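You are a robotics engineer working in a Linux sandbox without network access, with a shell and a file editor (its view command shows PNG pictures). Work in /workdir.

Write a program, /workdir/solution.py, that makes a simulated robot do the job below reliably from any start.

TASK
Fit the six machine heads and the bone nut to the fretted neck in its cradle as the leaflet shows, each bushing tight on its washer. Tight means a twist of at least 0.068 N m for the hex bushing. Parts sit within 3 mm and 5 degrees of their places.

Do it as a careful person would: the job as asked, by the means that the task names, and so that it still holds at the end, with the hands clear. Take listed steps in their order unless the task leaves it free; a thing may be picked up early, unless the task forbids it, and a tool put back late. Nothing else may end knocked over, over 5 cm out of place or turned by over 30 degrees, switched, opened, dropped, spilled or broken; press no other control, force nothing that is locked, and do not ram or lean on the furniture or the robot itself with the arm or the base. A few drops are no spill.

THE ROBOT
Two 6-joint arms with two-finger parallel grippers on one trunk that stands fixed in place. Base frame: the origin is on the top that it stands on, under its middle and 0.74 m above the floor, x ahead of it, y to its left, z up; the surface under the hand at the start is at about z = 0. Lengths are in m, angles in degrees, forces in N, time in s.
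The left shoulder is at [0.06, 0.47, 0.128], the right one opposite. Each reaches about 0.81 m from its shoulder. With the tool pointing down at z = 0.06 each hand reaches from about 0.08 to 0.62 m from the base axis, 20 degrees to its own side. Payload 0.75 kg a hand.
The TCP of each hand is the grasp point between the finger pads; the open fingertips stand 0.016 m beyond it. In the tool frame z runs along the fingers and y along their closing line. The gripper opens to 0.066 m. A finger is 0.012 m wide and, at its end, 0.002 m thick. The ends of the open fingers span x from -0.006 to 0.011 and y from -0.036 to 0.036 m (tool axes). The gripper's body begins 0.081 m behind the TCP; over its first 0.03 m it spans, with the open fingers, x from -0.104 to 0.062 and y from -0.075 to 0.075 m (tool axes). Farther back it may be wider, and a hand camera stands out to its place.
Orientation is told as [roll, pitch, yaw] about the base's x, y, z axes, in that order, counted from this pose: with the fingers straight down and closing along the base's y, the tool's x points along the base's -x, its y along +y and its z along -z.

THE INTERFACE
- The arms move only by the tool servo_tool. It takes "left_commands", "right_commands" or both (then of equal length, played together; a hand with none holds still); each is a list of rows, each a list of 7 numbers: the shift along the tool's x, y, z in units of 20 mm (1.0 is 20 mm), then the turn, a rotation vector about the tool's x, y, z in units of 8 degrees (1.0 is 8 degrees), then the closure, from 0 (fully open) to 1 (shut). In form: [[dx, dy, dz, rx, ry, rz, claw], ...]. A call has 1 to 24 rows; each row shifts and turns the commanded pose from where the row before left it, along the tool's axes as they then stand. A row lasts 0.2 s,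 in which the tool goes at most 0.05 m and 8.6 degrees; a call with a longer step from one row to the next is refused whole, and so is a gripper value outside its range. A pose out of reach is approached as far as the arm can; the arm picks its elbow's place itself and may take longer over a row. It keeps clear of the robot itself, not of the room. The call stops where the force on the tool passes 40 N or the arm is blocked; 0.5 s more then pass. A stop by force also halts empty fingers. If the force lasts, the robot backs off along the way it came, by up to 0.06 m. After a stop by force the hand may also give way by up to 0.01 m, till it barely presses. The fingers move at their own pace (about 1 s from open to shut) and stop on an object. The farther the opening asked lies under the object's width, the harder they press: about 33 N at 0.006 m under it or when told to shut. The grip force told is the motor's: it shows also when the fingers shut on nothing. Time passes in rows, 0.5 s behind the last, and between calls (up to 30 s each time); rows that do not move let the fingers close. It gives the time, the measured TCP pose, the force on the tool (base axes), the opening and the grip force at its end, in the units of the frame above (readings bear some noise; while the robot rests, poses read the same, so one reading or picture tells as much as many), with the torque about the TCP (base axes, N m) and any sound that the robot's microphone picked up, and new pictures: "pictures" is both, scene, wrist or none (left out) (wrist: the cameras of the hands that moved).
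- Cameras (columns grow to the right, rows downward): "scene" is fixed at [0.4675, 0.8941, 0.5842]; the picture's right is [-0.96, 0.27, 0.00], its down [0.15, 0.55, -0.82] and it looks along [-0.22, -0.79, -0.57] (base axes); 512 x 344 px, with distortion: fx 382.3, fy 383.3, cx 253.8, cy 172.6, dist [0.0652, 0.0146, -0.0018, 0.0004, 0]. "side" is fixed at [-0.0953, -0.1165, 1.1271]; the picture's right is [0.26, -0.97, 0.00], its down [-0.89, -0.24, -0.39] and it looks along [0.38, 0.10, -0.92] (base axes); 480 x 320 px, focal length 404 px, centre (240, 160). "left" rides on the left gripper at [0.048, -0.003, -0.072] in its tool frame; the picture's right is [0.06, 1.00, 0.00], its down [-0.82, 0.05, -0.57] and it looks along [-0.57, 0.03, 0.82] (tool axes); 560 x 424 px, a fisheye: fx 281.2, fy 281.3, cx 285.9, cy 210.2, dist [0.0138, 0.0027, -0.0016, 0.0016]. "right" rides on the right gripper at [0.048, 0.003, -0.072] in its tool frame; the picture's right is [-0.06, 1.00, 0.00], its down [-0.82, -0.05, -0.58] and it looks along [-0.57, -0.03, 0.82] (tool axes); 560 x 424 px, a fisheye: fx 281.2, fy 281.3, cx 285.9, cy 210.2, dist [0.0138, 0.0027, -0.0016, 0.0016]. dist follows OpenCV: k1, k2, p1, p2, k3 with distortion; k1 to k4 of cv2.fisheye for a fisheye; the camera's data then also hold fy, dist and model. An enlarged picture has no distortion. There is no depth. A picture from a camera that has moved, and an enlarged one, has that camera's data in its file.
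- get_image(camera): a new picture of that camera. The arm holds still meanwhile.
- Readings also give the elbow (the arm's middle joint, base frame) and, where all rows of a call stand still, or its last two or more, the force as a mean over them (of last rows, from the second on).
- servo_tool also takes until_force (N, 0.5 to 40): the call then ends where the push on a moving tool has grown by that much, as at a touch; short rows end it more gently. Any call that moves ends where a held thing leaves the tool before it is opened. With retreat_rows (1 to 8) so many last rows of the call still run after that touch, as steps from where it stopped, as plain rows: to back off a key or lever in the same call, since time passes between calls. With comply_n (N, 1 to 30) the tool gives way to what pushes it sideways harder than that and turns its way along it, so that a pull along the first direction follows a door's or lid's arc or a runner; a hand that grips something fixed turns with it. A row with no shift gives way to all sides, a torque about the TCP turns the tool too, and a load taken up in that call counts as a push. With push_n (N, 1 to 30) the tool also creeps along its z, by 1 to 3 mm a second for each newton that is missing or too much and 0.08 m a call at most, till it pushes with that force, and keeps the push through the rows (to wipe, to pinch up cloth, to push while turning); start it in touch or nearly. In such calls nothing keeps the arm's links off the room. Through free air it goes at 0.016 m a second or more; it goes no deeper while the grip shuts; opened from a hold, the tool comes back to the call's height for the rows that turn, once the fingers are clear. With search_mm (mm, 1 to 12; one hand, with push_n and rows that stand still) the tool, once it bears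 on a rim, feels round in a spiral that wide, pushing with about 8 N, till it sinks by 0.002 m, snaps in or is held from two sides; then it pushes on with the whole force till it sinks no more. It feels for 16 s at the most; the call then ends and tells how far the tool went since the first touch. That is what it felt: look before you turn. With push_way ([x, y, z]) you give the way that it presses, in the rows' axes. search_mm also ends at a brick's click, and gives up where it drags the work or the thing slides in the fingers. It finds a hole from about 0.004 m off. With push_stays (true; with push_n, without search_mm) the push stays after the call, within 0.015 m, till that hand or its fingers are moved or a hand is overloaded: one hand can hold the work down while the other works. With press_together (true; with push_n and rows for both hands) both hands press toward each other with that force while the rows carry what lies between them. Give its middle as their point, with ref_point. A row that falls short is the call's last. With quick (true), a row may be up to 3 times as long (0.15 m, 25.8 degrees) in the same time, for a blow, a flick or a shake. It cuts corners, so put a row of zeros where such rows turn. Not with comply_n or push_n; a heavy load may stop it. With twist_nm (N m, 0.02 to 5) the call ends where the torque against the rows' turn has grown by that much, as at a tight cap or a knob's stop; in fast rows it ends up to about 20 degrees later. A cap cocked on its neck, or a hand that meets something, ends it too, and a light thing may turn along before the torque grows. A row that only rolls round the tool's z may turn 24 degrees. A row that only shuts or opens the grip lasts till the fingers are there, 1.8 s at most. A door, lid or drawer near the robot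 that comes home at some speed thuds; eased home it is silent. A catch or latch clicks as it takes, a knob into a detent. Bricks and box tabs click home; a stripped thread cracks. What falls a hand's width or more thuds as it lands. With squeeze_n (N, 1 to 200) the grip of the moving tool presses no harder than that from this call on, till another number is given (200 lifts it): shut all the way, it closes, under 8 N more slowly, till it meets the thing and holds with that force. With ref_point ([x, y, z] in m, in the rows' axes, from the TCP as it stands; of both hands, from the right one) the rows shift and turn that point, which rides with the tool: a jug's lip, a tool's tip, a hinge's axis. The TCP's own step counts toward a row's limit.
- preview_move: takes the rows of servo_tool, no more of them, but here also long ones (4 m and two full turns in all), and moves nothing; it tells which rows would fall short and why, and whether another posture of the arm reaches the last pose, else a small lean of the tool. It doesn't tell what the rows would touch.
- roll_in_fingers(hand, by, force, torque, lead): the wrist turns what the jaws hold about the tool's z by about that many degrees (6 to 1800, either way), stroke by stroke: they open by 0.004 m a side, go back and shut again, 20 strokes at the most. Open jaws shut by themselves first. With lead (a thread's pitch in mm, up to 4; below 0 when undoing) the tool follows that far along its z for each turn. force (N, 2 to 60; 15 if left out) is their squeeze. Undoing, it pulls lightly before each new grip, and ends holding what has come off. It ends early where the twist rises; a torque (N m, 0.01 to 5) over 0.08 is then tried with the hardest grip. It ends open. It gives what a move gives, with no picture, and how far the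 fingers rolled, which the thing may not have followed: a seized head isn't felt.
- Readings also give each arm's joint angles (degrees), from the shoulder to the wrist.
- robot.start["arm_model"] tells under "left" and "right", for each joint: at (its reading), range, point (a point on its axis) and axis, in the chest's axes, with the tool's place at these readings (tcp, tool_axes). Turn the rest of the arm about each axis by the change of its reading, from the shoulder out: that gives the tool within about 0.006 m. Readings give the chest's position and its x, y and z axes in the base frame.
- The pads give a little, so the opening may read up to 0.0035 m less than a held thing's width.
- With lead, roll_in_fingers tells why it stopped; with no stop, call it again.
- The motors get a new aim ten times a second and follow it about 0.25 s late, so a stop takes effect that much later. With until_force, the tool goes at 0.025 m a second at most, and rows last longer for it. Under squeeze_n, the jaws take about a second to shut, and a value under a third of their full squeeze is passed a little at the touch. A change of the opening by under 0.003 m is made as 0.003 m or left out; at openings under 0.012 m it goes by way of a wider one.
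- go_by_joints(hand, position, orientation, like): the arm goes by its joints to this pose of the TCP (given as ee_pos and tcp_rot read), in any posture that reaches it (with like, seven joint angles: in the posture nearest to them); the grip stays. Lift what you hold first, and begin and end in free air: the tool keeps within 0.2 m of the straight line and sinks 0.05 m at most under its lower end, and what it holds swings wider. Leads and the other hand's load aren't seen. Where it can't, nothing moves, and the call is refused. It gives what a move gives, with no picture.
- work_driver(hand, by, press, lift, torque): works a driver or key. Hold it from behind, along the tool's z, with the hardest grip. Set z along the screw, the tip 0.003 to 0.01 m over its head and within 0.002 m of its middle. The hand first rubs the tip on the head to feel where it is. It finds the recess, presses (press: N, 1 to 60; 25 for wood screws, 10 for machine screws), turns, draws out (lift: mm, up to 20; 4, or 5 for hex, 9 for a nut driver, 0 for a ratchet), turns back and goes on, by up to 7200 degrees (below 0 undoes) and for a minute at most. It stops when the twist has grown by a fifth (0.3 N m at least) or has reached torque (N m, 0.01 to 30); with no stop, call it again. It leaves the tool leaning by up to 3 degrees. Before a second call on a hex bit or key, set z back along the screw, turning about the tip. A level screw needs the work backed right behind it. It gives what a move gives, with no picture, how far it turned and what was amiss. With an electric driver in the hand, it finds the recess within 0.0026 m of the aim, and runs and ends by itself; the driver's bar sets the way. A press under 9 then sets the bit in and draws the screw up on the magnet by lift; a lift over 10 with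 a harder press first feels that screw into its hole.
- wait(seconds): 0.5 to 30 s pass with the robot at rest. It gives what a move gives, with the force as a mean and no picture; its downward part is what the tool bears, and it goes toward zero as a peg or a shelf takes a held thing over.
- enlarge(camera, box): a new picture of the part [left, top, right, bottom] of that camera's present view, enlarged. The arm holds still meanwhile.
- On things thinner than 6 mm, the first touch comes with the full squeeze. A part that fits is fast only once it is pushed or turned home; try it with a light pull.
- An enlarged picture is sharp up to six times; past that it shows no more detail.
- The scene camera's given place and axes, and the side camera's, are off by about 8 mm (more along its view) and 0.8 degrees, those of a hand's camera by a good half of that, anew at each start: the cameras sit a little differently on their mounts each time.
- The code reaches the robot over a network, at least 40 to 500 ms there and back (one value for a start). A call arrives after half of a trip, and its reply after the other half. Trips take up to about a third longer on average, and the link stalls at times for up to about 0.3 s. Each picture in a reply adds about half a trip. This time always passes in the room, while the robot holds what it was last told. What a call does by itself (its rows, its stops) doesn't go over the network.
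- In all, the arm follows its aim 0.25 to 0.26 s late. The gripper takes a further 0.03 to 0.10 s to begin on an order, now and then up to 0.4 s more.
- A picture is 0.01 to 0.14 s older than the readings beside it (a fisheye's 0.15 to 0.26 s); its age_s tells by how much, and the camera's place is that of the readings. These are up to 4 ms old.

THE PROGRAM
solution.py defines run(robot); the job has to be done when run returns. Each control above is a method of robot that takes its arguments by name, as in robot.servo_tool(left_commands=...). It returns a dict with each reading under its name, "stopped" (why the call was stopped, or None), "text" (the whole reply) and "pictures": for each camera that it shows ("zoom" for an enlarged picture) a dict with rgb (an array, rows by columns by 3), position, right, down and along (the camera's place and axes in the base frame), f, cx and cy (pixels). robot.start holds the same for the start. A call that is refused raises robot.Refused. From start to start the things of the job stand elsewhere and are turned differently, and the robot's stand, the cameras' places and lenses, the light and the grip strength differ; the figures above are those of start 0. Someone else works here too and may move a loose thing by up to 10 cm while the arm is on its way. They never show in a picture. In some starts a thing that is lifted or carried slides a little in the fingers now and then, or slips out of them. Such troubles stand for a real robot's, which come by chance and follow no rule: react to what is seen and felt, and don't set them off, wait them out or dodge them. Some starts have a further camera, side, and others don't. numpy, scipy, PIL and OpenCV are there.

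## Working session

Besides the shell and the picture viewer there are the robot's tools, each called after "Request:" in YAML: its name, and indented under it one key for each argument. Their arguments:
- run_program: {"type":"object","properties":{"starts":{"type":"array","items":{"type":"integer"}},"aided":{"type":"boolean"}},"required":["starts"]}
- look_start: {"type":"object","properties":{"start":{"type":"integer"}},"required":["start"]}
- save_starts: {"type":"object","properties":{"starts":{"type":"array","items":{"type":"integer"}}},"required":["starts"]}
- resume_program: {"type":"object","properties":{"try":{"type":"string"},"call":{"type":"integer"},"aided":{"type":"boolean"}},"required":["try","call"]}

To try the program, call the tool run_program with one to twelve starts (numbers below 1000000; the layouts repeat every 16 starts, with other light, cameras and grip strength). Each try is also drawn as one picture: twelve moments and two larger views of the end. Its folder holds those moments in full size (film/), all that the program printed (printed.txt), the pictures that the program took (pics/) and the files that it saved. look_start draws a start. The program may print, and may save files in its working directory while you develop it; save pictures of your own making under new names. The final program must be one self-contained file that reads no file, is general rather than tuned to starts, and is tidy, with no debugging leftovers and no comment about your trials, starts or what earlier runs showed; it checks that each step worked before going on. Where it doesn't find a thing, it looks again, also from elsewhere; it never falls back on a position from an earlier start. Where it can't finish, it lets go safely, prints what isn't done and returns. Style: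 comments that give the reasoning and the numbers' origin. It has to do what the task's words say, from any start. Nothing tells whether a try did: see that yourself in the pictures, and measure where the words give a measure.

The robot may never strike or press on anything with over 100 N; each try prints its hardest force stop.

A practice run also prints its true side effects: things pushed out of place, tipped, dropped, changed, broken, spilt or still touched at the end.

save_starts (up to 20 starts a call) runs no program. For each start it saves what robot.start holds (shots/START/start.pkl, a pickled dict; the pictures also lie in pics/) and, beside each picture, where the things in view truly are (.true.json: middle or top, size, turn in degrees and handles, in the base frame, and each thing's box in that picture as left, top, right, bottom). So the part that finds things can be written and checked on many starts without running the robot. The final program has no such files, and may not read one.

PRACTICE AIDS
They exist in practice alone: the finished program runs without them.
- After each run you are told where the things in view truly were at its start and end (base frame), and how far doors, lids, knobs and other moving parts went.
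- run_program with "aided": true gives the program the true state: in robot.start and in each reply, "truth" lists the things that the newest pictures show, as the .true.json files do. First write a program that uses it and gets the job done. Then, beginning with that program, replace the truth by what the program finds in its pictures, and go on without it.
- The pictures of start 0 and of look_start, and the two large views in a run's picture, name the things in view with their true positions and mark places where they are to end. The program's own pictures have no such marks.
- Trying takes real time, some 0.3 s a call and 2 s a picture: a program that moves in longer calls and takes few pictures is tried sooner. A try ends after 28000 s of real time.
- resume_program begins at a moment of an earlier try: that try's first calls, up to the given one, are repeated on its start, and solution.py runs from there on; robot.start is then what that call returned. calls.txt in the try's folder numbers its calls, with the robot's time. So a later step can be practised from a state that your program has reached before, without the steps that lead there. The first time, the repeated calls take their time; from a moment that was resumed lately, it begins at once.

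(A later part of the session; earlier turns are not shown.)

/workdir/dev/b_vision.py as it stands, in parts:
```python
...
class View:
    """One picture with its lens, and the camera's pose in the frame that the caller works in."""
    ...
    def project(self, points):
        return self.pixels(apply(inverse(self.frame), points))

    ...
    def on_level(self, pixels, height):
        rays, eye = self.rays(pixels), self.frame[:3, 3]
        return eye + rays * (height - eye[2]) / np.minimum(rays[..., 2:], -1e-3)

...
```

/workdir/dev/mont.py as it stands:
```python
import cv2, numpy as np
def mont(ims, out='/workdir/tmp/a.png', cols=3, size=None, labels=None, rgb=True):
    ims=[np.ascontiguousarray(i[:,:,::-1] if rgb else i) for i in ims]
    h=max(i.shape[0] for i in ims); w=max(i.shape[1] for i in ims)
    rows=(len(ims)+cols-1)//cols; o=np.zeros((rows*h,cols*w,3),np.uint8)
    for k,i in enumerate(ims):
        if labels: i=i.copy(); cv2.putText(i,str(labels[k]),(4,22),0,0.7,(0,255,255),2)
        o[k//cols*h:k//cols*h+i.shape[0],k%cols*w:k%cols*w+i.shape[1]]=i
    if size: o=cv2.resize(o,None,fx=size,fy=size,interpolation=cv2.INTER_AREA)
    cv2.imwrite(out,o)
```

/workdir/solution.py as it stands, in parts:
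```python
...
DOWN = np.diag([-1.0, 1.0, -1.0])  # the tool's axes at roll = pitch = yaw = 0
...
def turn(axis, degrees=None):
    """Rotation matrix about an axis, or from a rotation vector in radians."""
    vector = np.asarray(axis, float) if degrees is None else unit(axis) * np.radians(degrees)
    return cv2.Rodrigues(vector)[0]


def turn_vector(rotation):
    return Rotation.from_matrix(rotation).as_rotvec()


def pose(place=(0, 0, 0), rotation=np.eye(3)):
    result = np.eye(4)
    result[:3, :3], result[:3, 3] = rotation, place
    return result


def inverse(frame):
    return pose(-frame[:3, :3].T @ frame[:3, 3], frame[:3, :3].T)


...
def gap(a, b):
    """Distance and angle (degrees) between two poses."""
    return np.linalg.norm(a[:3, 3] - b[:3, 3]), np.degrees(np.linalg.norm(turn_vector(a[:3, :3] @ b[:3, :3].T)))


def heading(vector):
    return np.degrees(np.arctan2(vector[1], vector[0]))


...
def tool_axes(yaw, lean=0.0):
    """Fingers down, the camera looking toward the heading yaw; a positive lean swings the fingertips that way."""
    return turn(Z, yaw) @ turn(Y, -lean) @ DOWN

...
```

```bash
cd /workdir; cat > dev/c_arm.py <<'E'


# ---------------------------------------------------------------- the arms

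OPEN = 66.0  # the gripper's widest opening
ELBOW_LEAD = np.degrees(np.arctan2(60, 300))  # the elbow stands 60 mm ahead of the upper arm's 300 mm line
# The joints' ranges with some degrees to spare. The wrist only bends down, and keeps off its straight, singular pose.
LOWEST = np.array([-170.0, -95, 6, -130, 14, -168])
HIGHEST = np.array([170.0, 66, 170, 130, 122, 168])
# How many degrees friction makes each joint trail its command, from the waist to the roll (measured on the arm).
SLACK = np.array([0.15, 0.62, 0.43, 0.24, 0.29, 0.12])


class Stopped(Exception):
    """A move did not run to its end."""


class Arm:
    """One arm. Its joints are waist, shoulder, elbow, forearm roll, wrist bend and tool roll, in degrees."""

    def __init__(self, robot, side):
        self.robot, self.side = robot, side
        model = robot.start["arm_model"][side]
        points = 1000 * np.array(model["point"])
        self.shoulder = points[1] + 1000 * np.array(robot.start["chest position"])
        self.upper, self.fore, self.hand = (np.linalg.norm(a - b) for a, b in (
            (points[3], points[1]), (points[5], points[3]), (1000 * np.array(model["tcp"]), points[5])))
        self.note(robot.start)
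        self.aim = self.joints.copy()  # where the command is believed to stand
        self.claw = 1 - self.opening / OPEN

    def note(self, reply):
        self.reply = reply
        axes = Rotation.from_euler("xyz", reply[self.side + "_tcp_rot"], degrees=True).as_matrix() @ DOWN
        self.read = pose(1000 * np.array(reply[self.side + "_ee_pos"]), axes)
        self.joints = self.angles(self.read)
        self.opening = 1000 * reply[self.side + "_grip_width"]
        self.force = np.array(reply[self.side + "_ft_force"])

    def links(self, joints):
        """The tool's pose, and each joint's axis and a point on it."""
        waist = turn(Z, joints[0])
        elbow = self.shoulder + self.upper * waist @ turn(Y, joints[1] + ELBOW_LEAD)[:, 2]
        forearm = waist @ turn(Y, joints[1] + joints[2])
        wrist = elbow + self.fore * forearm[:, 2]
        rolled = forearm @ turn(Z, joints[3])
        tool = rolled @ turn(Y, joints[4]) @ turn(Z, joints[5])
        axes = np.array([Z, waist[:, 1], waist[:, 1], forearm[:, 2], rolled[:, 1], tool[:, 2]])
        return pose(wrist + self.hand * tool[:, 2], tool), axes, np.array([self.shoulder] * 2 + [elbow] + [wrist] * 3)

    def forward(self, joints):
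        return self.links(joints)[0]

    def rates(self, joints, point):
        """The shift of a point of the hand and the hand's turn (radians) for one degree of each joint."""
        _, axes, points = self.links(joints)
        return np.radians(np.vstack([np.cross(axes, point - points).T, axes.T]))

    def angles(self, tool):
        """The joints for a pose of the tool; beyond its reach the elbow comes out straight, below its range."""
        wrist = tool[:3, 3] - self.hand * tool[:3, 2] - self.shoulder
        waist = heading(wrist)
        bend = np.arccos(np.clip((wrist @ wrist - self.upper ** 2 - self.fore ** 2) / (2 * self.upper * self.fore), -1, 1))
        upper = np.arctan2(np.hypot(*wrist[:2]), wrist[2]) - np.arctan2(self.fore * np.sin(bend), self.upper + self.fore * np.cos(bend))
        rest = (turn(Z, waist) @ turn(Y, np.degrees(upper + bend))).T @ tool[:3, :3]
        elbow = np.degrees(bend) + ELBOW_LEAD if bend > 0 else 0.0
        return np.array([waist, np.degrees(upper) - ELBOW_LEAD, elbow, heading(rest[:2, 2]),
                         np.degrees(np.arccos(np.clip(rest[2, 2], -1, 1))), heading([-rest[2, 0], rest[2, 1]])])

    def send(self, path, rest=0, **options):
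        """Leads the command through a list of joint angles, a row each, and tells why it stopped, if it did."""
        rows, last = [], self.forward(self.aim)
        for joints in path:
            here = self.forward(joints)
            step = inverse(last) @ here
            rows.append([*(step[:3, 3] / 20), *(np.degrees(turn_vector(step[:3, :3])) / 8), self.claw])
            last = here
        rows += [[0.0] * 6 + [self.claw]] * rest
        for first in range(0, len(rows), 24):
            commands = {self.side + "_commands": np.array(rows[first:first + 24]).tolist()}
            self.note(self.robot.servo_tool(**commands, **options))
            if self.reply["stopped"]:
                self.aim = self.joints.copy()
                return self.reply["stopped"]
        if len(path):
            self.aim = np.array(path[-1])
        return None

    def follow(self, goals, step=40.0, swing=8.0, **options):
        """Moves the joints through the goals in rows of step mm and swing degrees at most, leading by the slack."""
        before, path, last, aim = self.joints, [], self.joints, self.aim
        for goal in goals:
            moving = np.abs(goal - last) > 0.01
            lead = np.where(moving, goal + SLACK * np.sign(goal - last), aim)
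            count = 1
            while True:
                part = [aim + (lead - aim) * k / count for k in range(count + 1)]
                frames = [self.forward(joints) for joints in part]
                excess = max(np.max(np.divide(gap(a, b), (step, swing))) for a, b in zip(frames, frames[1:]))
                if excess <= 1:
                    break
                count = max(count + 1, int(count * excess))
            path += part[1:]
            last, aim = np.where(moving, goal, last), lead
        stop = self.send(path, **options)
        # A joint that has moved trails its command by the slack; one that has not lies within the slack of it.
        ahead = self.aim - self.joints
        self.aim = self.joints + np.where(np.abs(self.joints - before) > 0.5, SLACK * np.sign(ahead), np.clip(ahead, -SLACK, SLACK))
        return stop

    def set_opening(self, width, **options):
        self.claw = float(np.clip(1 - width / OPEN, 0, 1))
        self.send([], rest=1, **options)
E
cat > tmp/exp1.py <<'E'

import pickle
np.set_printoptions(precision=2, suppress=True, linewidth=160)
def run(robot):
    S=robot.start; A={h:Arm(robot,h) for h in ('left','right')}; LOG=[]; MOV=[]
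    def go(a,T,**k):
        q=a.angles(T)
        if np.any(q<LOWEST) or np.any(q>HIGHEST): print('unreach',q); return False
        q0=a.joints.copy(); aim0=a.aim.copy()
        st=a.follow([q],**k)
        if st: print('STOP',st)
        MOV.append((a.side,q0,aim0,q,a.joints.copy(),a.reply['t'])); return True
    def shot(a,P=None,rad=None,tag=''):
        if P is None: r=robot.get_image(camera=a.side)
        else:
            v=View(S['pictures'][a.side]); t0=Arm(robot,a.side).read; v.frame=a.read@inverse(t0)@v.told
            uv=v.project(P); k=rad/np.linalg.norm(P-v.frame[:3,3])*v.focal[0]
            r=robot.enlarge(camera=a.side,box=[int(max(0,uv[0]-k)),int(max(0,uv[1]-k)),int(min(560,uv[0]+k)),int(min(424,uv[1]+k))])
        LOG.append(dict(tag=tag,h=a.side,pic=list(r['pictures'].values())[0],read=a.read.copy(),q=a.joints.copy(),opening=a.opening,truth=r.get('truth')))
    def viewpose(P,yaw,lean,off,dist):
        R=tool_axes(yaw,lean); d=R@np.array([-np.sin(np.radians(off)),0,np.cos(np.radians(off))])
        return pose(P-d*dist-R@np.array([48,0,-72]),R)
    L,R=A['left'],A['right']
    for a in (L,R):
        r=robot.enlarge(camera=a.side,box=[150,110,420,250]); LOG.append(dict(tag='fingers',h=a.side,pic=r['pictures']['zoom'],read=a.read.copy(),q=a.joints.copy(),opening=a.opening))
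    go(R,pose((300,-330,230),tool_axes(0)))
    for p,yaw,lean in (((400,380,230),0,-10),((520,380,230),0,0),((230,330,230),-20,-10),((180,60,230),-30,-10),((400,120,230),0,-5)):
        if go(L,pose(p,tool_axes(yaw,lean)),rest=1): shot(L,tag='survey')
    v=View(LOG[-1]['pic'])
    best=None
    for e in LOG[-2:]:
        v=View(e['pic']); im=v.rgb.astype(float); m=((im[...,1]>1.5*im[...,0])&(im[...,1]>1.1*im[...,2])&(im[...,1]>40)).astype(np.uint8)
        n,lab,st,cen=cv2.connectedComponentsWithStats(m)
        for k in range(1,n):
            P=v.on_level(cen[k],27)
            if 200<P[0]<380 and -100<P[1]<150 and (best is None or st[k,4]>best[0]): best=(st[k,4],P)
    P=best[1]; print('nest',P)
    views=((0,0,15,200),(-60,0,15,200),(-130,0,15,200),(60,0,15,200),(-60,25,30,200),(-60,-25,28,200),(20,25,30,200),(20,-25,28,200),(-150,25,30,200),(-60,0,5,330),(-60,0,50,330),(-60,0,28,150))
    for yaw,lean,off,dist in views:
        if go(L,viewpose(P,yaw,lean,off,dist),rest=1): shot(L,P,75,'nest')
    # fine settling
    rng=np.random.default_rng(1)
    for k in range(6):
        T=pose(P+[rng.uniform(-20,20),rng.uniform(-40,40),rng.uniform(50,70)],tool_axes(-60))
        for it in range(5):
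            go(L,T); print('settle',k,it,L.read[:3,3]-T[:3,3],L.joints-L.angles(T),'%.1f'%L.reply['t'])
    go(L,pose((300,330,230),tool_axes(0)))
    for yaw,lean,off,dist in ((0,0,25,200),(60,0,25,200),(60,20,30,200),(130,10,30,200),(0,20,30,200),(60,10,40,330)):
        if go(R,viewpose(P,yaw,lean,off,dist),rest=1): shot(R,P,75,'nest')
    go(R,pose((300,0,200),tool_axes(0)),rest=1); go(L,pose((300,300,130),tool_axes(-90,30)),rest=1); shot(L,tag='other')
    pickle.dump((LOG,MOV,P),open('log.pkl','wb'))
    print('\n'*30)
E
cat > mk.sh <<'E'
#!/bin/bash
cd /workdir; cat dev/[a-y]_*.py $1 > solution.py; python3 -c "import ast;ast.parse(open('solution.py').read())"
E
chmod +x mk.sh; ./mk.sh tmp/exp1.py
cat > tmp/a.py <<'E'
exec(open('/workdir/dev/dbg.py').read())
class Rb: pass
for s in (0,5):
    r=Rb(); r.start=pickle.load(open(f'shots/{s}/start.pkl','rb'))
    for h in ('left','right'):
        a=Arm(r,h); print(a.joints,r.start[h+'_joint angles'],gap(a.forward(a.joints),a.read),a.upper,a.fore,a.hand)
E
python3 tmp/a.py
```

```text
[-27.31  -0.76  82.85   0.08  98.63 -27.19] [27.2, -0.7, 0.0, 82.8, -0.1, 98.7, 27.1] (np.float64(0.0), np.float64(1.1572154200254223e-14)) 305.8690732977102 299.99179988793026 199.8170162924069
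[ 55.29  34.97  40.73   0.04 105.3   55.1 ] [55.3, 35.0, 0.0, 40.7, 0.1, 105.3, 55.1] (np.float64(1.1718571004216928e-13), np.float64(3.72637629672721e-15)) 305.8966819042011 299.95409648811267 199.7292917926662
[-49.02  -2.33  76.01   0.02 107.1  -48.91] [49.0, -2.2, 0.0, 75.9, 0.0, 107.1, 48.9] (np.float64(5.684341886080802e-14), np.float64(3.20725642746492e-14)) 305.86529714892464 299.9963999783998 199.72022932091778
[ 62.3   28.03  52.58   0.02 100.42  62.  ] [62.3, 28.0, 0.0, 52.6, 0.1, 100.4, 62.0] (np.float64(1.3704451988861812e-13), np.float64(1.9435105601738985e-14)) 305.8630412455876 300.0193493760027 199.7306436178485
```

Request:
run_program:
  starts: [1,2,3,4,5,6]
  aided: true

```text
start 1: the program crashed; ended at 1 s after 3 calls; force stops 0; side effects: none; picture: runs/007_start1/film.png
truly, at the start (base frame, m): fretted maple neck middle [0.403, -0.222, 0.014], turned -90.0 degrees; slotted bone nut middle [0.125, 0.094, 0.005], turned -167.0 degrees; machine head middle [0.142, 0.223, 0.02], turned 67.0 degrees; dished washer middle [0.457, 0.355, 0.018], turned -90.0 degrees; machine head middle [0.489, 0.092, 0.02], turned 51.0 degrees; dished washer middle [0.457, 0.321, 0.018], turned -90.0 degrees; machine head middle [0.363, 0.271, 0.02], turned 170.0 degrees; dished washer middle [0.457, 0.287, 0.018], turned -90.0 degrees; machine head middle [0.588, 0.198, 0.02], turned 140.0 degrees; dished washer middle [0.457, 0.253, 0.018], turned -90.0 degrees; machine head middle [0.222, 0.335, 0.02], turned -15.0 degrees; dished washer middle [0.457, 0.219, 0.018], turned -90.0 degrees; machine head middle [0.59, 0.334, 0.02], turned -104.0 degrees; dished washer middle [0.457, 0.185, 0.018], turned -90.0 degrees; hex bushing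 middle [0.369, 0.421, 0.005], turned -93.0 degrees; hex bushing middle [0.338, 0.36, 0.005], turned 23.0 degrees
truly, at the end (base frame, m): fretted maple neck middle [0.403, -0.222, 0.014], turned -90.0 degrees; slotted bone nut middle [0.125, 0.094, 0.005], turned -167.0 degrees; machine head middle [0.142, 0.223, 0.02], turned 67.0 degrees; dished washer middle [0.457, 0.355, 0.018], turned -90.0 degrees; machine head middle [0.489, 0.092, 0.02], turned 51.0 degrees; dished washer middle [0.457, 0.321, 0.018], turned -90.0 degrees; machine head middle [0.363, 0.271, 0.02], turned 170.0 degrees; dished washer middle [0.457, 0.287, 0.018], turned -90.0 degrees; machine head middle [0.588, 0.198, 0.02], turned 140.0 degrees; dished washer middle [0.457, 0.253, 0.018], turned -90.0 degrees; machine head middle [0.222, 0.335, 0.02], turned -15.0 degrees; dished washer middle [0.457, 0.219, 0.018], turned -90.0 degrees; machine head middle [0.59, 0.334, 0.02], turned -104.0 degrees; dished washer middle [0.457, 0.185, 0.018], turned -90.0 degrees; hex bushing middle [0.369, 0.421, 0.005], turned -93.0 degrees; hex bushing middle [0.338, 0.36, 0.005], turned 23.0 degrees
Traceback (most recent call last):
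  File "solution.py", line 527, in run
    go(R,pose((300,-330,230),tool_axes(0)))
    ~~^^^^^^^^^^^^^^^^^^^^^^^^^^^^^^^^^^^^^
  File "solution.py", line 511, in go
    st=a.follow([q],**k)
  File "solution.py", line 493, in follow
    stop = self.send(path, **options)
  File "solution.py", line 469, in send
    self.note(self.robot.servo_tool(**commands, **options))
              ~~~~~~~~~~~~~~~~~~~~~^^^^^^^^^^^^^^^^^^^^^^^
Refused: -0.0015151515151516914 is not a number from 0 to 1

start 2: the program ran to its end; ended at 95 s after 80 calls; force stops 0; side effects: none; picture: runs/007_start2/film.png
truly, at the start (base frame, m): fretted maple neck middle [0.411, -0.222, 0.014], turned -89.0 degrees; slotted bone nut middle [0.281, 0.234, 0.005], turned -89.0 degrees; machine head middle [0.289, 0.284, 0.02], turned 36.0 degrees; dished washer middle [0.436, 0.399, 0.018], turned -82.0 degrees; machine head middle [0.264, 0.417, 0.02], turned 148.0 degrees; dished washer middle [0.441, 0.365, 0.018], turned -82.0 degrees; machine head middle [0.206, 0.201, 0.02], turned 24.0 degrees; dished washer middle [0.446, 0.332, 0.018], turned -82.0 degrees; machine head middle [0.602, 0.393, 0.02], turned 40.0 degrees; dished washer middle [0.451, 0.298, 0.018], turned -82.0 degrees; machine head middle [0.586, 0.17, 0.02], turned -106.0 degrees; dished washer middle [0.456, 0.264, 0.018], turned -82.0 degrees; machine head middle [0.577, 0.248, 0.02], turned 134.0 degrees; dished washer middle [0.46, 0.231, 0.018], turned -82.0 degrees; hex bushing middle [0.559, 0.379, 0.005], turned -36.0 degrees; hex bushing middle [0.517, 0.121, 0.005], turned 93.0 degrees
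truly, at the end (base frame, m): fretted maple neck middle [0.411, -0.222, 0.014], turned -89.0 degrees; slotted bone nut middle [0.281, 0.234, 0.005], turned -89.0 degrees; machine head middle [0.289, 0.284, 0.02], turned 36.0 degrees; dished washer middle [0.436, 0.399, 0.018], turned -82.0 degrees; machine head middle [0.264, 0.417, 0.02], turned 148.0 degrees; dished washer middle [0.441, 0.365, 0.018], turned -82.0 degrees; machine head middle [0.206, 0.201, 0.02], turned 24.0 degrees; dished washer middle [0.446, 0.332, 0.018], turned -82.0 degrees; machine head middle [0.602, 0.393, 0.02], turned 40.0 degrees; dished washer middle [0.451, 0.298, 0.018], turned -82.0 degrees; machine head middle [0.586, 0.17, 0.02], turned -106.0 degrees; dished washer middle [0.456, 0.264, 0.018], turned -82.0 degrees; machine head middle [0.577, 0.248, 0.02], turned 134.0 degrees; dished washer middle [0.46, 0.231, 0.018], turned -82.0 degrees; hex bushing middle [0.559, 0.379, 0.005], turned -36.0 degrees; hex bushing middle [0.517, 0.121, 0.005], turned 93.0 degrees
nest [294.3   57.48  27.  ]
unreach [-60.34  48.34  34.07  -0.17 122.59  -0.4 ]
unreach [-60.38  42.93   0.     0.   125.76  -0.38]
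settle 0 0 [1.73 0.48 1.22] [ 0.22  0.01 -0.26  0.    0.25 -0.28] 47.0
settle 0 1 [ 1.03  0.28 -1.48] [ 0.22  0.22 -0.05 -0.21 -0.07  0.2 ] 47.7
settle 0 2 [ 0.73  2.08 -1.78] [0.12 0.18 0.08 0.23 0.23 0.24] 48.5
settle 0 3 [ 0.53 -0.52 -0.28] [ 0.02  0.21 -0.28  0.    0.16  0.22] 49.2
settle 0 4 [ 0.73 -1.62 -1.18] [ 0.02  0.09  0.11 -0.13 -0.69  0.27] 50.0
settle 1 0 [0.65 0.17 0.13] [-0.   -0.26  0.41  0.2  -0.56  0.05] 50.9
settle 1 1 [ 0.55 -0.93  0.73] [-0.    0.33 -0.71  0.    0.58 -0.  ] 51.6
settle 1 2 [-0.25 -1.53  1.73] [-0.03  0.24 -0.74 -0.2   0.61  0.01] 52.4
settle 1 3 [ 0.25 -0.33  0.93] [ 0.01  0.11 -0.37  0.    0.36 -0.39] 53.1
settle 1 4 [ 0.15  0.77 -0.67] [ 0.06 -0.23  0.52 -0.   -0.49  0.06] 53.9
settle 2 0 [-0.31  0.88 -1.69] [-0.1  -0.24  0.73  0.31 -0.7  -0.18] 54.6
settle 2 1 [-1.41  1.38 -1.99] [ 0.02 -0.21  0.74 -0.21 -0.43  0.07] 55.4
settle 2 2 [0.19 1.18 0.81] [ 0.01 -0.16  0.1   0.21  0.15 -0.04] 56.1
settle 2 3 [ 0.79 -2.02  1.21] [-0.12  0.09 -0.38  0.2  -0.1  -0.17] 56.9
settle 2 4 [-0.21 -1.22  0.21] [-0.18  0.11 -0.22  0.21  0.01 -0.23] 57.6
settle 3 0 [-3.1  -0.16 -1.66] [-0.31  0.11  0.16 -0.12  0.13 -0.17] 58.6
settle 3 1 [-0.3  -0.76  0.04] [-0.09 -0.22  0.35  0.01 -0.62  0.01] 59.3
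settle 3 2 [ 0.4  -1.46  1.44] [-0.05 -0.2   0.03  0.02 -0.43 -0.16] 60.1
settle 3 3 [ 0.9  -0.26  1.74] [ 0.17 -0.12 -0.17 -0.21  0.08  0.24] 60.8
settle 3 4 [1.5  0.04 0.34] [ 0.21 -0.09  0.07 -0.1  -0.28  0.25] 61.6
settle 4 0 [ 2.01  0.54 -0.96] [ 0.21  0.29 -0.27  0.11  0.18  0.07] 62.3
settle 4 1 [ 0.01 -0.26 -1.36] [ 0.03  0.07  0.17 -0.11 -0.34 -0.03] 63.1
settle 4 2 [-0.19 -0.66 -0.26] [ 0.03 -0.02  0.09 -0.21 -0.27 -0.  ] 63.8
settle 4 3 [ 0.61 -1.16  1.94] [-0.14 -0.01 -0.37  0.32  0.18 -0.24] 64.6
settle 4 4 [ 0.81 -1.06  0.04] [-0.11  0.17 -0.28  0.32  0.01 -0.12] 65.3
settle 5 0 [-2.34 -0.71 -0.36] [-0.23  0.06 -0.04 -0.11  0.17 -0.01] 66.3
settle 5 1 [-0.64 -1.31 -0.26] [-0.21  0.2  -0.29  0.21  0.1  -0.26] 67.0
settle 5 2 [ 0.56  0.89 -3.16] [ 0.07  0.12  0.41  0.1  -0.43  0.04] 67.8
settle 5 3 [ 0.96 -1.21  2.94] [ 0.07 -0.12 -0.37 -0.09  0.09  0.09] 68.7
settle 5 4 [0.46 0.19 0.44] [ 0.09 -0.16  0.19 -0.1  -0.23  0.12] 69.5

start 3: the program ran to its end; ended at 124 s after 80 calls; force stops 0; side effects: none; picture: runs/007_start3/film.png
truly, at the start (base frame, m): fretted maple neck middle [0.406, -0.261, 0.014], turned -90.0 degrees; slotted bone nut middle [0.448, 0.128, 0.005], turned -90.0 degrees; machine head middle [0.322, 0.205, 0.02], turned -32.0 degrees; dished washer middle [0.457, 0.355, 0.018], turned -90.0 degrees; machine head middle [0.606, 0.221, 0.02], turned -120.0 degrees; dished washer middle [0.457, 0.321, 0.018], turned -90.0 degrees; machine head middle [0.164, 0.313, 0.02], turned 38.0 degrees; dished washer middle [0.457, 0.287, 0.018], turned -90.0 degrees; machine head middle [0.59, 0.347, 0.02], turned 96.0 degrees; dished washer middle [0.457, 0.253, 0.018], turned -90.0 degrees; machine head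 middle [0.445, 0.432, 0.02], turned 99.0 degrees; dished washer middle [0.457, 0.219, 0.018], turned -90.0 degrees; machine head middle [0.291, 0.392, 0.02], turned -172.0 degrees; dished washer middle [0.457, 0.185, 0.018], turned -90.0 degrees; hex bushing middle [0.681, 0.378, 0.005], turned -98.0 degrees; hex bushing middle [0.347, 0.317, 0.005], turned 159.0 degrees
truly, at the end (base frame, m): fretted maple neck middle [0.406, -0.261, 0.014], turned -90.0 degrees; slotted bone nut middle [0.448, 0.128, 0.005], turned -90.0 degrees; machine head middle [0.322, 0.205, 0.02], turned -32.0 degrees; dished washer middle [0.457, 0.355, 0.018], turned -90.0 degrees; machine head middle [0.606, 0.221, 0.02], turned -120.0 degrees; dished washer middle [0.457, 0.321, 0.018], turned -90.0 degrees; machine head middle [0.164, 0.313, 0.02], turned 38.0 degrees; dished washer middle [0.457, 0.287, 0.018], turned -90.0 degrees; machine head middle [0.59, 0.347, 0.02], turned 96.0 degrees; dished washer middle [0.457, 0.253, 0.018], turned -90.0 degrees; machine head middle [0.445, 0.432, 0.02], turned 99.0 degrees; dished washer middle [0.457, 0.219, 0.018], turned -90.0 degrees; machine head middle [0.291, 0.392, 0.02], turned -172.0 degrees; dished washer middle [0.457, 0.185, 0.018], turned -90.0 degrees; hex bushing middle [0.681, 0.378, 0.005], turned -98.0 degrees; hex bushing middle [0.347, 0.317, 0.005], turned 159.0 degrees
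nest [296.15  49.62  27.  ]
unreach [-60.57  52.95  25.25  -0.3  126.8   -0.69]
unreach [-60.64  43.35   0.     0.   125.34  -0.64]
settle 0 0 [ 3.28 -2.65  1.72] [ 0.18  0.3  -0.82 -0.01  0.03 -0.21] 60.5
settle 0 1 [ 1.58  0.25 -1.18] [ 0.19  0.19 -0.07  0.   -0.13  0.19] 61.5
settle 0 2 [ 0.18  1.55 -0.88] [0.03 0.02 0.14 0.22 0.13 0.05] 62.6
settle 0 3 [-0.02 -0.95  1.82] [-0.06 -0.1  -0.21 -0.01  0.11  0.04] 63.7
settle 0 4 [-0.02 -1.95  2.22] [-0.04 -0.16 -0.2  -0.23 -0.14 -0.16] 64.8
settle 1 0 [-0.89  2.54  1.83] [ 0.02 -0.65  0.76  0.1  -0.11  0.2 ] 66.0
settle 1 1 [ 0.61 -1.06 -0.37] [-0.    0.28 -0.41  0.    0.13 -0.2 ] 67.1
settle 1 2 [ 0.01 -0.26 -2.37] [-0.01  0.39 -0.2   0.    0.12 -0.21] 68.1
settle 1 3 [-0.09  0.14 -2.77] [ 0.04  0.32 -0.01 -0.1  -0.01 -0.24] 69.2
settle 1 4 [-0.09  1.84 -0.47] [ 0.06 -0.18  0.4   0.1  -0.02  0.03] 70.3
settle 2 0 [-0.66  0.25  0.11] [-0.01 -0.12  0.18 -0.1  -0.06  0.21] 71.3
settle 2 1 [0.84 1.05 1.61] [ 0.02 -0.18 -0.01  0.31  0.19 -0.15] 72.4
settle 2 2 [-0.66 -0.55  1.71] [-0.14 -0.2  -0.    0.1  -0.   -0.16] 73.5
settle 2 3 [-0.96 -0.95  0.41] [-0.11 -0.16  0.2  -0.1  -0.33  0.11] 74.6
settle 2 4 [ 1.84  1.25 -0.19] [ 0.22  0.2  -0.29  0.1   0.4  -0.01] 75.8
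settle 3 0 [-0.05  0.2  -2.36] [ 0.1   0.3  -0.   -0.22 -0.    0.47] 77.1
settle 3 1 [-0.15  1.1  -1.26] [ 0.05  0.01  0.23 -0.01 -0.05 -0.15] 78.2
settle 3 2 [-0.35  1.1   0.84] [-0.01 -0.   -0.17  0.09  0.57 -0.24] 79.2
settle 3 3 [-1.25  1.   -0.76] [-0.08 -0.22  0.51  0.   -0.29 -0.38] 80.3
settle 3 4 [-2.45  3.   -0.86] [-0.04 -0.26  0.6  -0.12  0.26  0.2 ] 81.4
settle 4 0 [1.86 0.51 1.64] [ 0.19 -0.2  -0.    0.1  -0.1   0.16] 82.4
settle 4 1 [ 1.16 -0.49  0.64] [ 0.09  0.15 -0.37  0.    0.22  0.19] 83.5
settle 4 2 [-0.64 -1.09  0.44] [ 0.04  0.09 -0.23 -0.42  0.14  0.17] 84.6
settle 4 3 [-0.44  1.31 -1.86] [ 0.03  0.06  0.28  0.   -0.04  0.03] 85.6
settle 4 4 [-0.04  0.11 -0.66] [ 0.    0.09 -0.    0.    0.02  0.  ] 86.7
settle 5 0 [-1.09 -1.14  1.74] [-0.17 -0.19 -0.    0.01 -0.1   0.32] 88.0
settle 5 1 [-0.79 -1.54  0.74] [-0.16  0.34 -0.73 -0.01  0.59 -0.35] 89.0
settle 5 2 [ 0.71 -0.94  0.54] [-0.05  0.31 -0.64  0.2   0.44 -0.29] 90.1
settle 5 3 [-0.09  0.06 -1.46] [-0.05  0.05  0.2   0.1  -0.24 -0.17] 91.2
settle 5 4 [-0.09  0.06  1.34] [-0.   -0.01 -0.25 -0.    0.36 -0.1 ] 92.4

start 4: the program crashed; ended at 0 s after 3 calls; force stops 0; side effects: none; picture: runs/007_start4/film.png
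truly, at the start (base frame, m): fretted maple neck middle [0.424, -0.221, 0.014], turned -92.0 degrees; slotted bone nut middle [0.505, 0.04, 0.005], turned 128.0 degrees; machine head middle [0.505, 0.41, 0.02], turned 30.0 degrees; dished washer middle [0.474, 0.338, 0.018], turned -96.0 degrees; machine head middle [0.614, 0.184, 0.02], turned 66.0 degrees; dished washer middle [0.47, 0.304, 0.018], turned -96.0 degrees; machine head middle [0.313, 0.292, 0.02], turned -94.0 degrees; dished washer middle [0.466, 0.27, 0.018], turned -96.0 degrees; machine head middle [0.366, 0.45, 0.02], turned -136.0 degrees; dished washer middle [0.463, 0.236, 0.018], turned -96.0 degrees; machine head middle [0.655, 0.364, 0.02], turned 21.0 degrees; dished washer middle [0.459, 0.202, 0.018], turned -96.0 degrees; machine head middle [0.302, 0.4, 0.02], turned -156.0 degrees; dished washer middle [0.455, 0.169, 0.018], turned -96.0 degrees; hex bushing middle [0.15, 0.251, 0.005], turned 63.0 degrees; hex bushing middle [0.581, 0.226, 0.005], turned -55.0 degrees
truly, at the end (base frame, m): fretted maple neck middle [0.424, -0.221, 0.014], turned -92.0 degrees; slotted bone nut middle [0.505, 0.04, 0.005], turned 128.0 degrees; machine head middle [0.505, 0.41, 0.02], turned 30.0 degrees; dished washer middle [0.474, 0.338, 0.018], turned -96.0 degrees; machine head middle [0.614, 0.184, 0.02], turned 66.0 degrees; dished washer middle [0.47, 0.304, 0.018], turned -96.0 degrees; machine head middle [0.313, 0.292, 0.02], turned -94.0 degrees; dished washer middle [0.466, 0.27, 0.018], turned -96.0 degrees; machine head middle [0.366, 0.45, 0.02], turned -136.0 degrees; dished washer middle [0.463, 0.236, 0.018], turned -96.0 degrees; machine head middle [0.655, 0.364, 0.02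], turned 21.0 degrees; dished washer middle [0.459, 0.202, 0.018], turned -96.0 degrees; machine head middle [0.302, 0.4, 0.02], turned -156.0 degrees; dished washer middle [0.455, 0.169, 0.018], turned -96.0 degrees; hex bushing middle [0.15, 0.251, 0.005], turned 63.0 degrees; hex bushing middle [0.581, 0.226, 0.005], turned -55.0 degrees
Traceback (most recent call last):
  File "solution.py", line 527, in run
    go(R,pose((300,-330,230),tool_axes(0)))
    ~~^^^^^^^^^^^^^^^^^^^^^^^^^^^^^^^^^^^^^
  File "solution.py", line 511, in go
    st=a.follow([q],**k)
  File "solution.py", line 493, in follow
    stop = self.send(path, **options)
  File "solution.py", line 469, in send
    self.note(self.robot.servo_tool(**commands, **options))
              ~~~~~~~~~~~~~~~~~~~~~^^^^^^^^^^^^^^^^^^^^^^^
Refused: -0.0015151515151516914 is not a number from 0 to 1

start 5: the program ran to its end; ended at 100 s after 80 calls; force stops 0; side effects: none; picture: runs/007_start5/film.png
truly, at the start (base frame, m): fretted maple neck middle [0.42, -0.253, 0.014], turned -92.0 degrees; slotted bone nut middle [0.476, 0.12, 0.005], turned -28.0 degrees; machine head middle [0.279, 0.281, 0.02], turned 42.0 degrees; dished washer middle [0.48, 0.372, 0.018], turned -88.0 degrees; machine head middle [0.354, 0.195, 0.02], turned 43.0 degrees; machine head middle [0.125, 0.24, 0.02], turned 95.0 degrees; machine head middle [0.299, 0.199, 0.02], turned 7.0 degrees; machine head middle [0.226, 0.2, 0.02], turned 113.0 degrees; machine head middle [0.372, 0.304, 0.02], turned -99.0 degrees; hex bushing middle [0.517, 0.089, 0.005], turned 54.0 degrees; hex bushing middle [0.441, 0.287, 0.005], turned 67.0 degrees; hex bushing middle [0.506, 0.494, 0.005], turned 103.0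 degrees; hex bushing middle [0.643, 0.204, 0.005], turned -46.0 degrees; hex bushing middle [0.707, 0.187, 0.005], turned 25.0 degrees; hex bushing middle [0.591, 0.173, 0.005], turned 137.0 degrees; neck cradle middle [0.297, -0.195, 0.023], turned -90.0 degrees
truly, at the end (base frame, m): fretted maple neck middle [0.42, -0.253, 0.014], turned -92.0 degrees; slotted bone nut middle [0.476, 0.12, 0.005], turned -28.0 degrees; machine head middle [0.279, 0.281, 0.02], turned 42.0 degrees; dished washer middle [0.48, 0.372, 0.018], turned -88.0 degrees; machine head middle [0.354, 0.195, 0.02], turned 43.0 degrees; dished washer middle [0.481, 0.338, 0.018], turned -88.0 degrees; machine head middle [0.125, 0.24, 0.02], turned 95.0 degrees; dished washer middle [0.482, 0.304, 0.018], turned -88.0 degrees; machine head middle [0.299, 0.199, 0.02], turned 7.0 degrees; dished washer middle [0.483, 0.271, 0.018], turned -88.0 degrees; machine head middle [0.226, 0.2, 0.02], turned 113.0 degrees; dished washer middle [0.484, 0.237, 0.018], turned -88.0 degrees; machine head middle [0.372, 0.304, 0.02], turned -99.0 degrees; dished washer middle [0.485, 0.203, 0.018], turned -88.0 degrees; hex bushing middle [0.517, 0.089, 0.005], turned 54.0 degrees; hex bushing middle [0.441, 0.287, 0.005], turned 67.0 degrees
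nest [297.47  52.16  27.  ]
unreach [-60.33  51.93  27.24  -0.17 125.83  -0.39]
unreach [-60.37  43.29   0.     0.   125.4   -0.37]
settle 0 0 [ 2.96 -1.49  3.02] [ 0.22  0.19 -0.92 -0.01  0.53 -0.08] 49.9
settle 0 1 [ 0.66  1.91 -0.38] [ 0.2  -0.33  0.6  -0.01 -0.47  0.01] 50.6
settle 0 2 [-0.24  1.71 -0.28] [ 0.05 -0.39  0.68  0.1  -0.5   0.01] 51.5
settle 0 3 [-1.74  1.31 -1.78] [ 0.03  0.01  0.35 -0.3   0.05  0.13] 52.3
settle 0 4 [-0.34 -1.99  1.42] [-0.21 -0.01 -0.27  0.1  -0.02 -0.24] 53.1
settle 1 0 [-0.92  1.3  -2.07] [ 0.06 -0.16  0.68 -0.2  -0.42  0.21] 54.1
settle 1 1 [-0.22 -0.5   0.33] [-0.13  0.13 -0.28  0.21  0.25 -0.07] 54.9
settle 1 2 [-1.12 -0.3  -2.37] [-0.09  0.12  0.25 -0.1  -0.27 -0.07] 55.7
settle 1 3 [ 0.18  1.4  -2.27] [ 0.14  0.1   0.28 -0.1  -0.07  0.06] 56.5
settle 1 4 [0.58 0.7  0.93] [ 0.14  0.04 -0.25 -0.1   0.41  0.06] 57.4
settle 2 0 [ 0.12  1.81 -1.89] [ 0.04 -0.07  0.49  0.21 -0.22 -0.11] 58.2
settle 2 1 [-1.88  2.11 -2.39] [-0.03 -0.09  0.62 -0.1  -0.03  0.1 ] 59.0
settle 2 2 [-1.08  1.61  0.51] [-0.18 -0.07  0.01  0.41  0.55 -0.37] 59.8
settle 2 3 [0.62 0.51 1.21] [ 0.05 -0.08 -0.09  0.1   0.18 -0.07] 60.6
settle 2 4 [ 0.02 -0.79 -0.19] [ 0.04  0.08 -0.1  -0.21 -0.08  0.29] 61.5
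settle 3 0 [-1.07  0.96 -2.86] [-0.19  0.19  0.28  0.31 -0.06 -0.09] 62.5
settle 3 1 [-0.57 -0.74 -0.16] [-0.2   0.08 -0.1   0.21  0.02 -0.06] 63.3
settle 3 2 [1.43 0.56 0.84] [ 0.23 -0.14  0.06 -0.1  -0.12  0.17] 64.1
settle 3 3 [1.63 0.56 1.74] [ 0.08 -0.11 -0.17  0.32  0.19  0.08] 64.9
settle 3 4 [ 0.63 -1.04  1.34] [-0.04 -0.11 -0.09  0.11 -0.2   0.02] 65.7
settle 4 0 [ 0.74 -0.73  2.54] [ 0.12 -0.16 -0.25 -0.21  0.11  0.19] 66.5
settle 4 1 [-2.66 -0.03 -0.46] [-0.33 -0.02  0.12  0.11  0.19 -0.37] 67.3
settle 4 2 [-1.76 -1.13 -0.26] [-0.22 -0.03  0.1  -0.11 -0.17 -0.18] 68.1
settle 4 3 [ 1.14 -0.03  0.04] [ 0.17  0.05 -0.08 -0.11 -0.06  0.2 ] 69.0
settle 4 4 [ 1.14  1.57 -0.26] [ 0.09 -0.    0.05  0.32  0.14  0.29] 69.8
settle 5 0 [-1.41  0.92  1.64] [-0.09 -0.32  0.23 -0.    0.19  0.21] 70.9
settle 5 1 [ 2.29 -1.38  0.14] [ 0.23  0.33 -0.6  -0.2   0.06 -0.13] 71.7
settle 5 2 [ 3.39 -1.58  0.14] [ 0.13  0.27 -0.49  0.33 -0.27 -0.14] 72.5
settle 5 3 [-0.01  0.32 -3.16] [-0.02  0.24  0.2   0.09 -0.24 -0.04] 73.3
settle 5 4 [ 1.19 -0.08  1.44] [ 0.15 -0.08 -0.14 -0.09  0.02  0.17] 74.1

start 6: the program ran to its end; ended at 113 s after 84 calls; force stops 0; side effects: none; picture: runs/007_start6/film.png
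truly, at the start (base frame, m): fretted maple neck middle [0.369, -0.194, 0.014], turned -89.0 degrees; slotted bone nut middle [0.451, -0.01, 0.005], turned -33.0 degrees; machine head middle [0.096, 0.302, 0.02], turned 76.0 degrees; dished washer middle [0.406, 0.347, 0.018], turned -93.0 degrees; machine head middle [0.091, 0.12, 0.02], turned -149.0 degrees; dished washer middle [0.405, 0.313, 0.018], turned -93.0 degrees; machine head middle [0.118, 0.19, 0.02], turned 41.0 degrees; dished washer middle [0.403, 0.279, 0.018], turned -93.0 degrees; machine head middle [0.33, 0.384, 0.02], turned -22.0 degrees; dished washer middle [0.402, 0.245, 0.018], turned -93.0 degrees; machine head middle [0.614, 0.335, 0.02], turned -98.0 degrees; dished washer middle [0.4, 0.211, 0.018], turned -93.0 degrees; machine head middle [0.246, 0.32, 0.02], turned 24.0 degrees; dished washer middle [0.398, 0.177, 0.018], turned -93.0 degrees; hex bushing middle [0.577, 0.25, 0.005], turned 74.0 degrees; hex bushing middle [0.503, 0.231, 0.005], turned 47.0 degrees
truly, at the end (base frame, m): fretted maple neck middle [0.369, -0.194, 0.014], turned -89.0 degrees; slotted bone nut middle [0.451, -0.01, 0.005], turned -33.0 degrees; machine head middle [0.096, 0.302, 0.02], turned 76.0 degrees; dished washer middle [0.406, 0.347, 0.018], turned -93.0 degrees; machine head middle [0.091, 0.12, 0.02], turned -149.0 degrees; dished washer middle [0.405, 0.313, 0.018], turned -93.0 degrees; machine head middle [0.118, 0.19, 0.02], turned 41.0 degrees; dished washer middle [0.403, 0.279, 0.018], turned -93.0 degrees; machine head middle [0.33, 0.384, 0.02], turned -22.0 degrees; dished washer middle [0.402, 0.245, 0.018], turned -93.0 degrees; machine head middle [0.614, 0.335,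 0.02], turned -98.0 degrees; dished washer middle [0.4, 0.211, 0.018], turned -93.0 degrees; machine head middle [0.246, 0.32, 0.02], turned 24.0 degrees; dished washer middle [0.398, 0.177, 0.018], turned -93.0 degrees; hex bushing middle [0.577, 0.25, 0.005], turned 74.0 degrees; hex bushing middle [0.503, 0.231, 0.005], turned 47.0 degrees
nest [230.32  57.49  27.  ]
settle 0 0 [ 3.21 -0.43 -0.98] [ 0.61  0.23 -0.13 -0.53 -0.34  0.73] 58.7
settle 0 1 [0.91 0.37 0.92] [ 0.17 -0.19  0.09 -0.09 -0.11  0.11] 59.6
settle 0 2 [0.21 0.07 1.02] [ 0.07 -0.2   0.09 -0.09 -0.1  -0.1 ] 60.5
settle 0 3 [ 0.91 -1.13  3.72] [ 0.09 -0.16 -0.53 -0.09  0.48  0.12] 61.3
settle 0 4 [ 1.41 -2.13  3.82] [ 0.08 -0.15 -0.56 -0.06  0.21  0.2 ] 62.2
settle 1 0 [2.04 0.36 3.03] [ 0.2  -0.14 -0.38  0.11  0.43  0.17] 63.2
settle 1 1 [-1.16 -0.44  0.13] [-0.26  0.26 -0.46  0.26  0.62 -0.34] 64.1
settle 1 2 [-2.16 -0.44 -3.07] [-0.16  0.34  0.06 -0.25 -0.02  0.02] 65.0
settle 1 3 [-1.16  0.96 -2.07] [-0.1   0.27 -0.02  0.03  0.36 -0.21] 65.8
settle 1 4 [-1.56  0.56 -1.47] [-0.08  0.19 -0.02 -0.16  0.31 -0.03] 66.7
settle 2 0 [ 1.28 -1.13  0.31] [ 0.12  0.07 -0.17 -0.07 -0.21  0.14] 67.6
settle 2 1 [0.08 1.37 0.31] [ 0.12 -0.32  0.45 -0.09 -0.24  0.05] 68.5
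settle 2 2 [-1.82  1.67  0.51] [-0.2  -0.31  0.39  0.18  0.14 -0.36] 69.4
settle 2 3 [-2.72  0.97  0.61] [-0.21 -0.28  0.33 -0.13  0.14 -0.27] 70.3
settle 2 4 [ 0.38  0.77 -0.19] [ 0.17 -0.11  0.21 -0.21 -0.12  0.23] 71.2
settle 3 0 [ 0.88 -0.67 -1.36] [-0.03  0.16  0.04  0.25 -0.37  0.28] 72.2
settle 3 1 [ 1.88  0.33 -0.86] [ 0.19  0.02  0.15  0.14 -0.35 -0.16] 73.1
settle 3 2 [1.28 0.23 0.54] [ 0.15 -0.17  0.15  0.05 -0.27 -0.17] 74.0
settle 3 3 [-0.22  0.23  1.64] [ 0.08 -0.18 -0.06 -0.21  0.21  0.16] 74.8
settle 3 4 [0.08 0.33 0.84] [-0.01 -0.04 -0.12  0.09  0.27  0.05] 75.7
settle 4 0 [-0.41 -0.67  1.34] [-0.04 -0.08 -0.15 -0.09  0.12  0.09] 76.6
settle 4 1 [ 1.09 -0.27  0.44] [ 0.06 -0.09  0.04  0.15 -0.24 -0.1 ] 77.4
settle 4 2 [ 0.59  0.03 -0.06] [ 0.09  0.16 -0.23 -0.03  0.27 -0.  ] 78.3
settle 4 3 [ 0.69 -1.57  0.04] [-0.05  0.18 -0.29  0.13 -0.08  0.3 ] 79.2
settle 4 4 [-1.11  0.63 -1.66] [ 0.    0.05  0.27 -0.24 -0.14  0.29] 80.0
settle 5 0 [-1.26  0.58  1.64] [-0.07 -0.23  0.05 -0.12  0.26 -0.23] 81.1
settle 5 1 [ 2.14 -3.52  0.24] [-0.01  0.18 -0.34  0.26 -0.71 -0.19] 82.1
settle 5 2 [-0.26 -0.82 -1.06] [-0.02  0.18 -0.08 -0.1  -0.11 -0.09] 82.9
settle 5 3 [ 0.84  0.48 -1.46] [-0.    0.15  0.04  0.29 -0.05 -0.09] 83.8
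settle 5 4 [-0.56 -0.12  0.24] [ 0.04  0.15 -0.29 -0.25  0.41  0.21] 84.7
```

```bash
cd /workdir; sed -n '/^def run/,$p' runs/005_start0/solution.py; head -c 2500 runs/005_start0/printed.txt
```

```text
def run(robot):
    S = robot.start
    K = {h: Kin(S, h) for h in ('left', 'right')}
    st = {'r': S}
    def meas(h):
        r = st['r']; return np.array(r[h + '_ee_pos']), rpy(r[h + '_tcp_rot'])
    def qmeas(h): return K[h].ik(*meas(h), np.radians(np.array(st['r'][h + '_joint angles'])[J6]))
    qc = {h: qmeas(h) for h in K}
    LOG = []
    def goq(qs, n=1, hold=0, tag=''):
        kw = {}
        for h, q in qs.items():
            rows = []; p0, Ra = K[h].fk(qc[h])
            for i in range(1, n + 1):
                p, R = K[h].fk(qc[h] + (q - qc[h]) * i / n)
                rows.append([float(x) for x in list(Ra.T @ (p - p0) / 0.02) + list(np.degrees(logr(Ra.T @ R)) / 8) + [0]]); p0, Ra = p, R
            kw[h + '_commands'] = rows + [[0.] * 7] * hold
        before = {h: qmeas(h) for h in qs}
        st['r'] = robot.servo_tool(**kw)
        for h, q in qs.items():
            LOG.append(dict(h=h, tag=tag, qc=q.copy(), dc=q - qc[h], qm=qmeas(h), dq=qmeas(h) - before[h], t=st['r']['t'], F=st['r'][h + '_ft_force'], T=st['r'][h + '_ft_torque'])); qc[h] = q.copy()
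    for pl, pr in (([0.32, 0.1, 0.12], [0.35, -0.3, 0.12]), ([0.28, 0.35, 0.12], [0.3, -0.15, 0.2])):
        q0 = {'left': K['left'].ik(np.array(pl), R0, qc['left']), 'right': K['right'].ik(np.array(pr), R0, qc['right'])}
        goq(q0, 14, tag='go')
        pat = np.radians([1, -1, 1, 1, 1, 1])
        for a in (2, 2.3, 2.6, 2.6, 2.6, 0, -0.3, -0.6, -0.6, -0.6, 2, 0, 2, 0):
            goq({h: q0[h] + a * pat for h in K}, 1, tag=str(a))
        for a in (2.5, 0, 2.5, 0):
            goq({h: q0[h] + a * pat for h in K}, 4, tag='slow' + str(a))
    pickle.dump(LOG, open('log.pkl', 'wb'))
    print('\n' * 30)
```

```bash
cd /workdir; sed -i 's|self.claw = 1 - self.opening / OPEN|self.claw = max(0.0, 1 - self.opening / OPEN)|' dev/c_arm.py
cat > tmp/exp2.py <<'E'

import pickle
def run(robot):
    A={h:Arm(robot,h) for h in ('left','right')}; L,R=A['left'],A['right']; LOG=[]
    R.follow([R.angles(pose((330,-200,80),tool_axes(20)))]); L.follow([L.angles(pose((300,80,100),tool_axes(-40)))])
    def both(paths,tag):
        kw={}
        for a,path in zip((L,R),paths):
            rows=[]; last=a.forward(a.aim)
            for q in path:
                here=a.forward(q); st=inverse(last)@here; rows.append([float(x) for x in [*(st[:3,3]/20),*(np.degrees(turn_vector(st[:3,:3]))/8),0]]); last=here
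            kw[a.side+'_commands']=rows; a.aim=np.array(path[-1])
        r=robot.servo_tool(**kw); L.note(r); R.note(r)
        LOG.append((tag,r['t'],[a.aim.copy() for a in (L,R)],[a.joints.copy() for a in (L,R)],[a.read.copy() for a in (L,R)],[a.force.copy() for a in (L,R)]))
    def step(d,tag): both([[L.aim+d],[R.aim+d]],tag)
    step(SLACK*3,'a')
    for k in range(3): step(0*SLACK,'hold')
    inc=np.array([.04,.1,.08,.06,.06,.04])
    for k in range(16): step(inc,'up')
    for k in range(28): step(-inc,'down')
    for j in (4,3,0):
        e=np.eye(6)[j]
        for k in range(14): step(e*inc[j],'up%d'%j)
    for k in range(8):
        d=(-1)**k*np.array([1,1,1,1,1,1.])
        amp=np.array([2.0,-1.7,1.4,-1.15,.95,-.75,.55,-.35])
        both([[a.aim+d+SLACK*m for m in np.repeat(amp,2)]+[a.aim+d] for a in (L,R)],'dither')
    pickle.dump(LOG,open('log.pkl','wb'))
E
./mk.sh tmp/exp2.py
```

```text
(no output)
```

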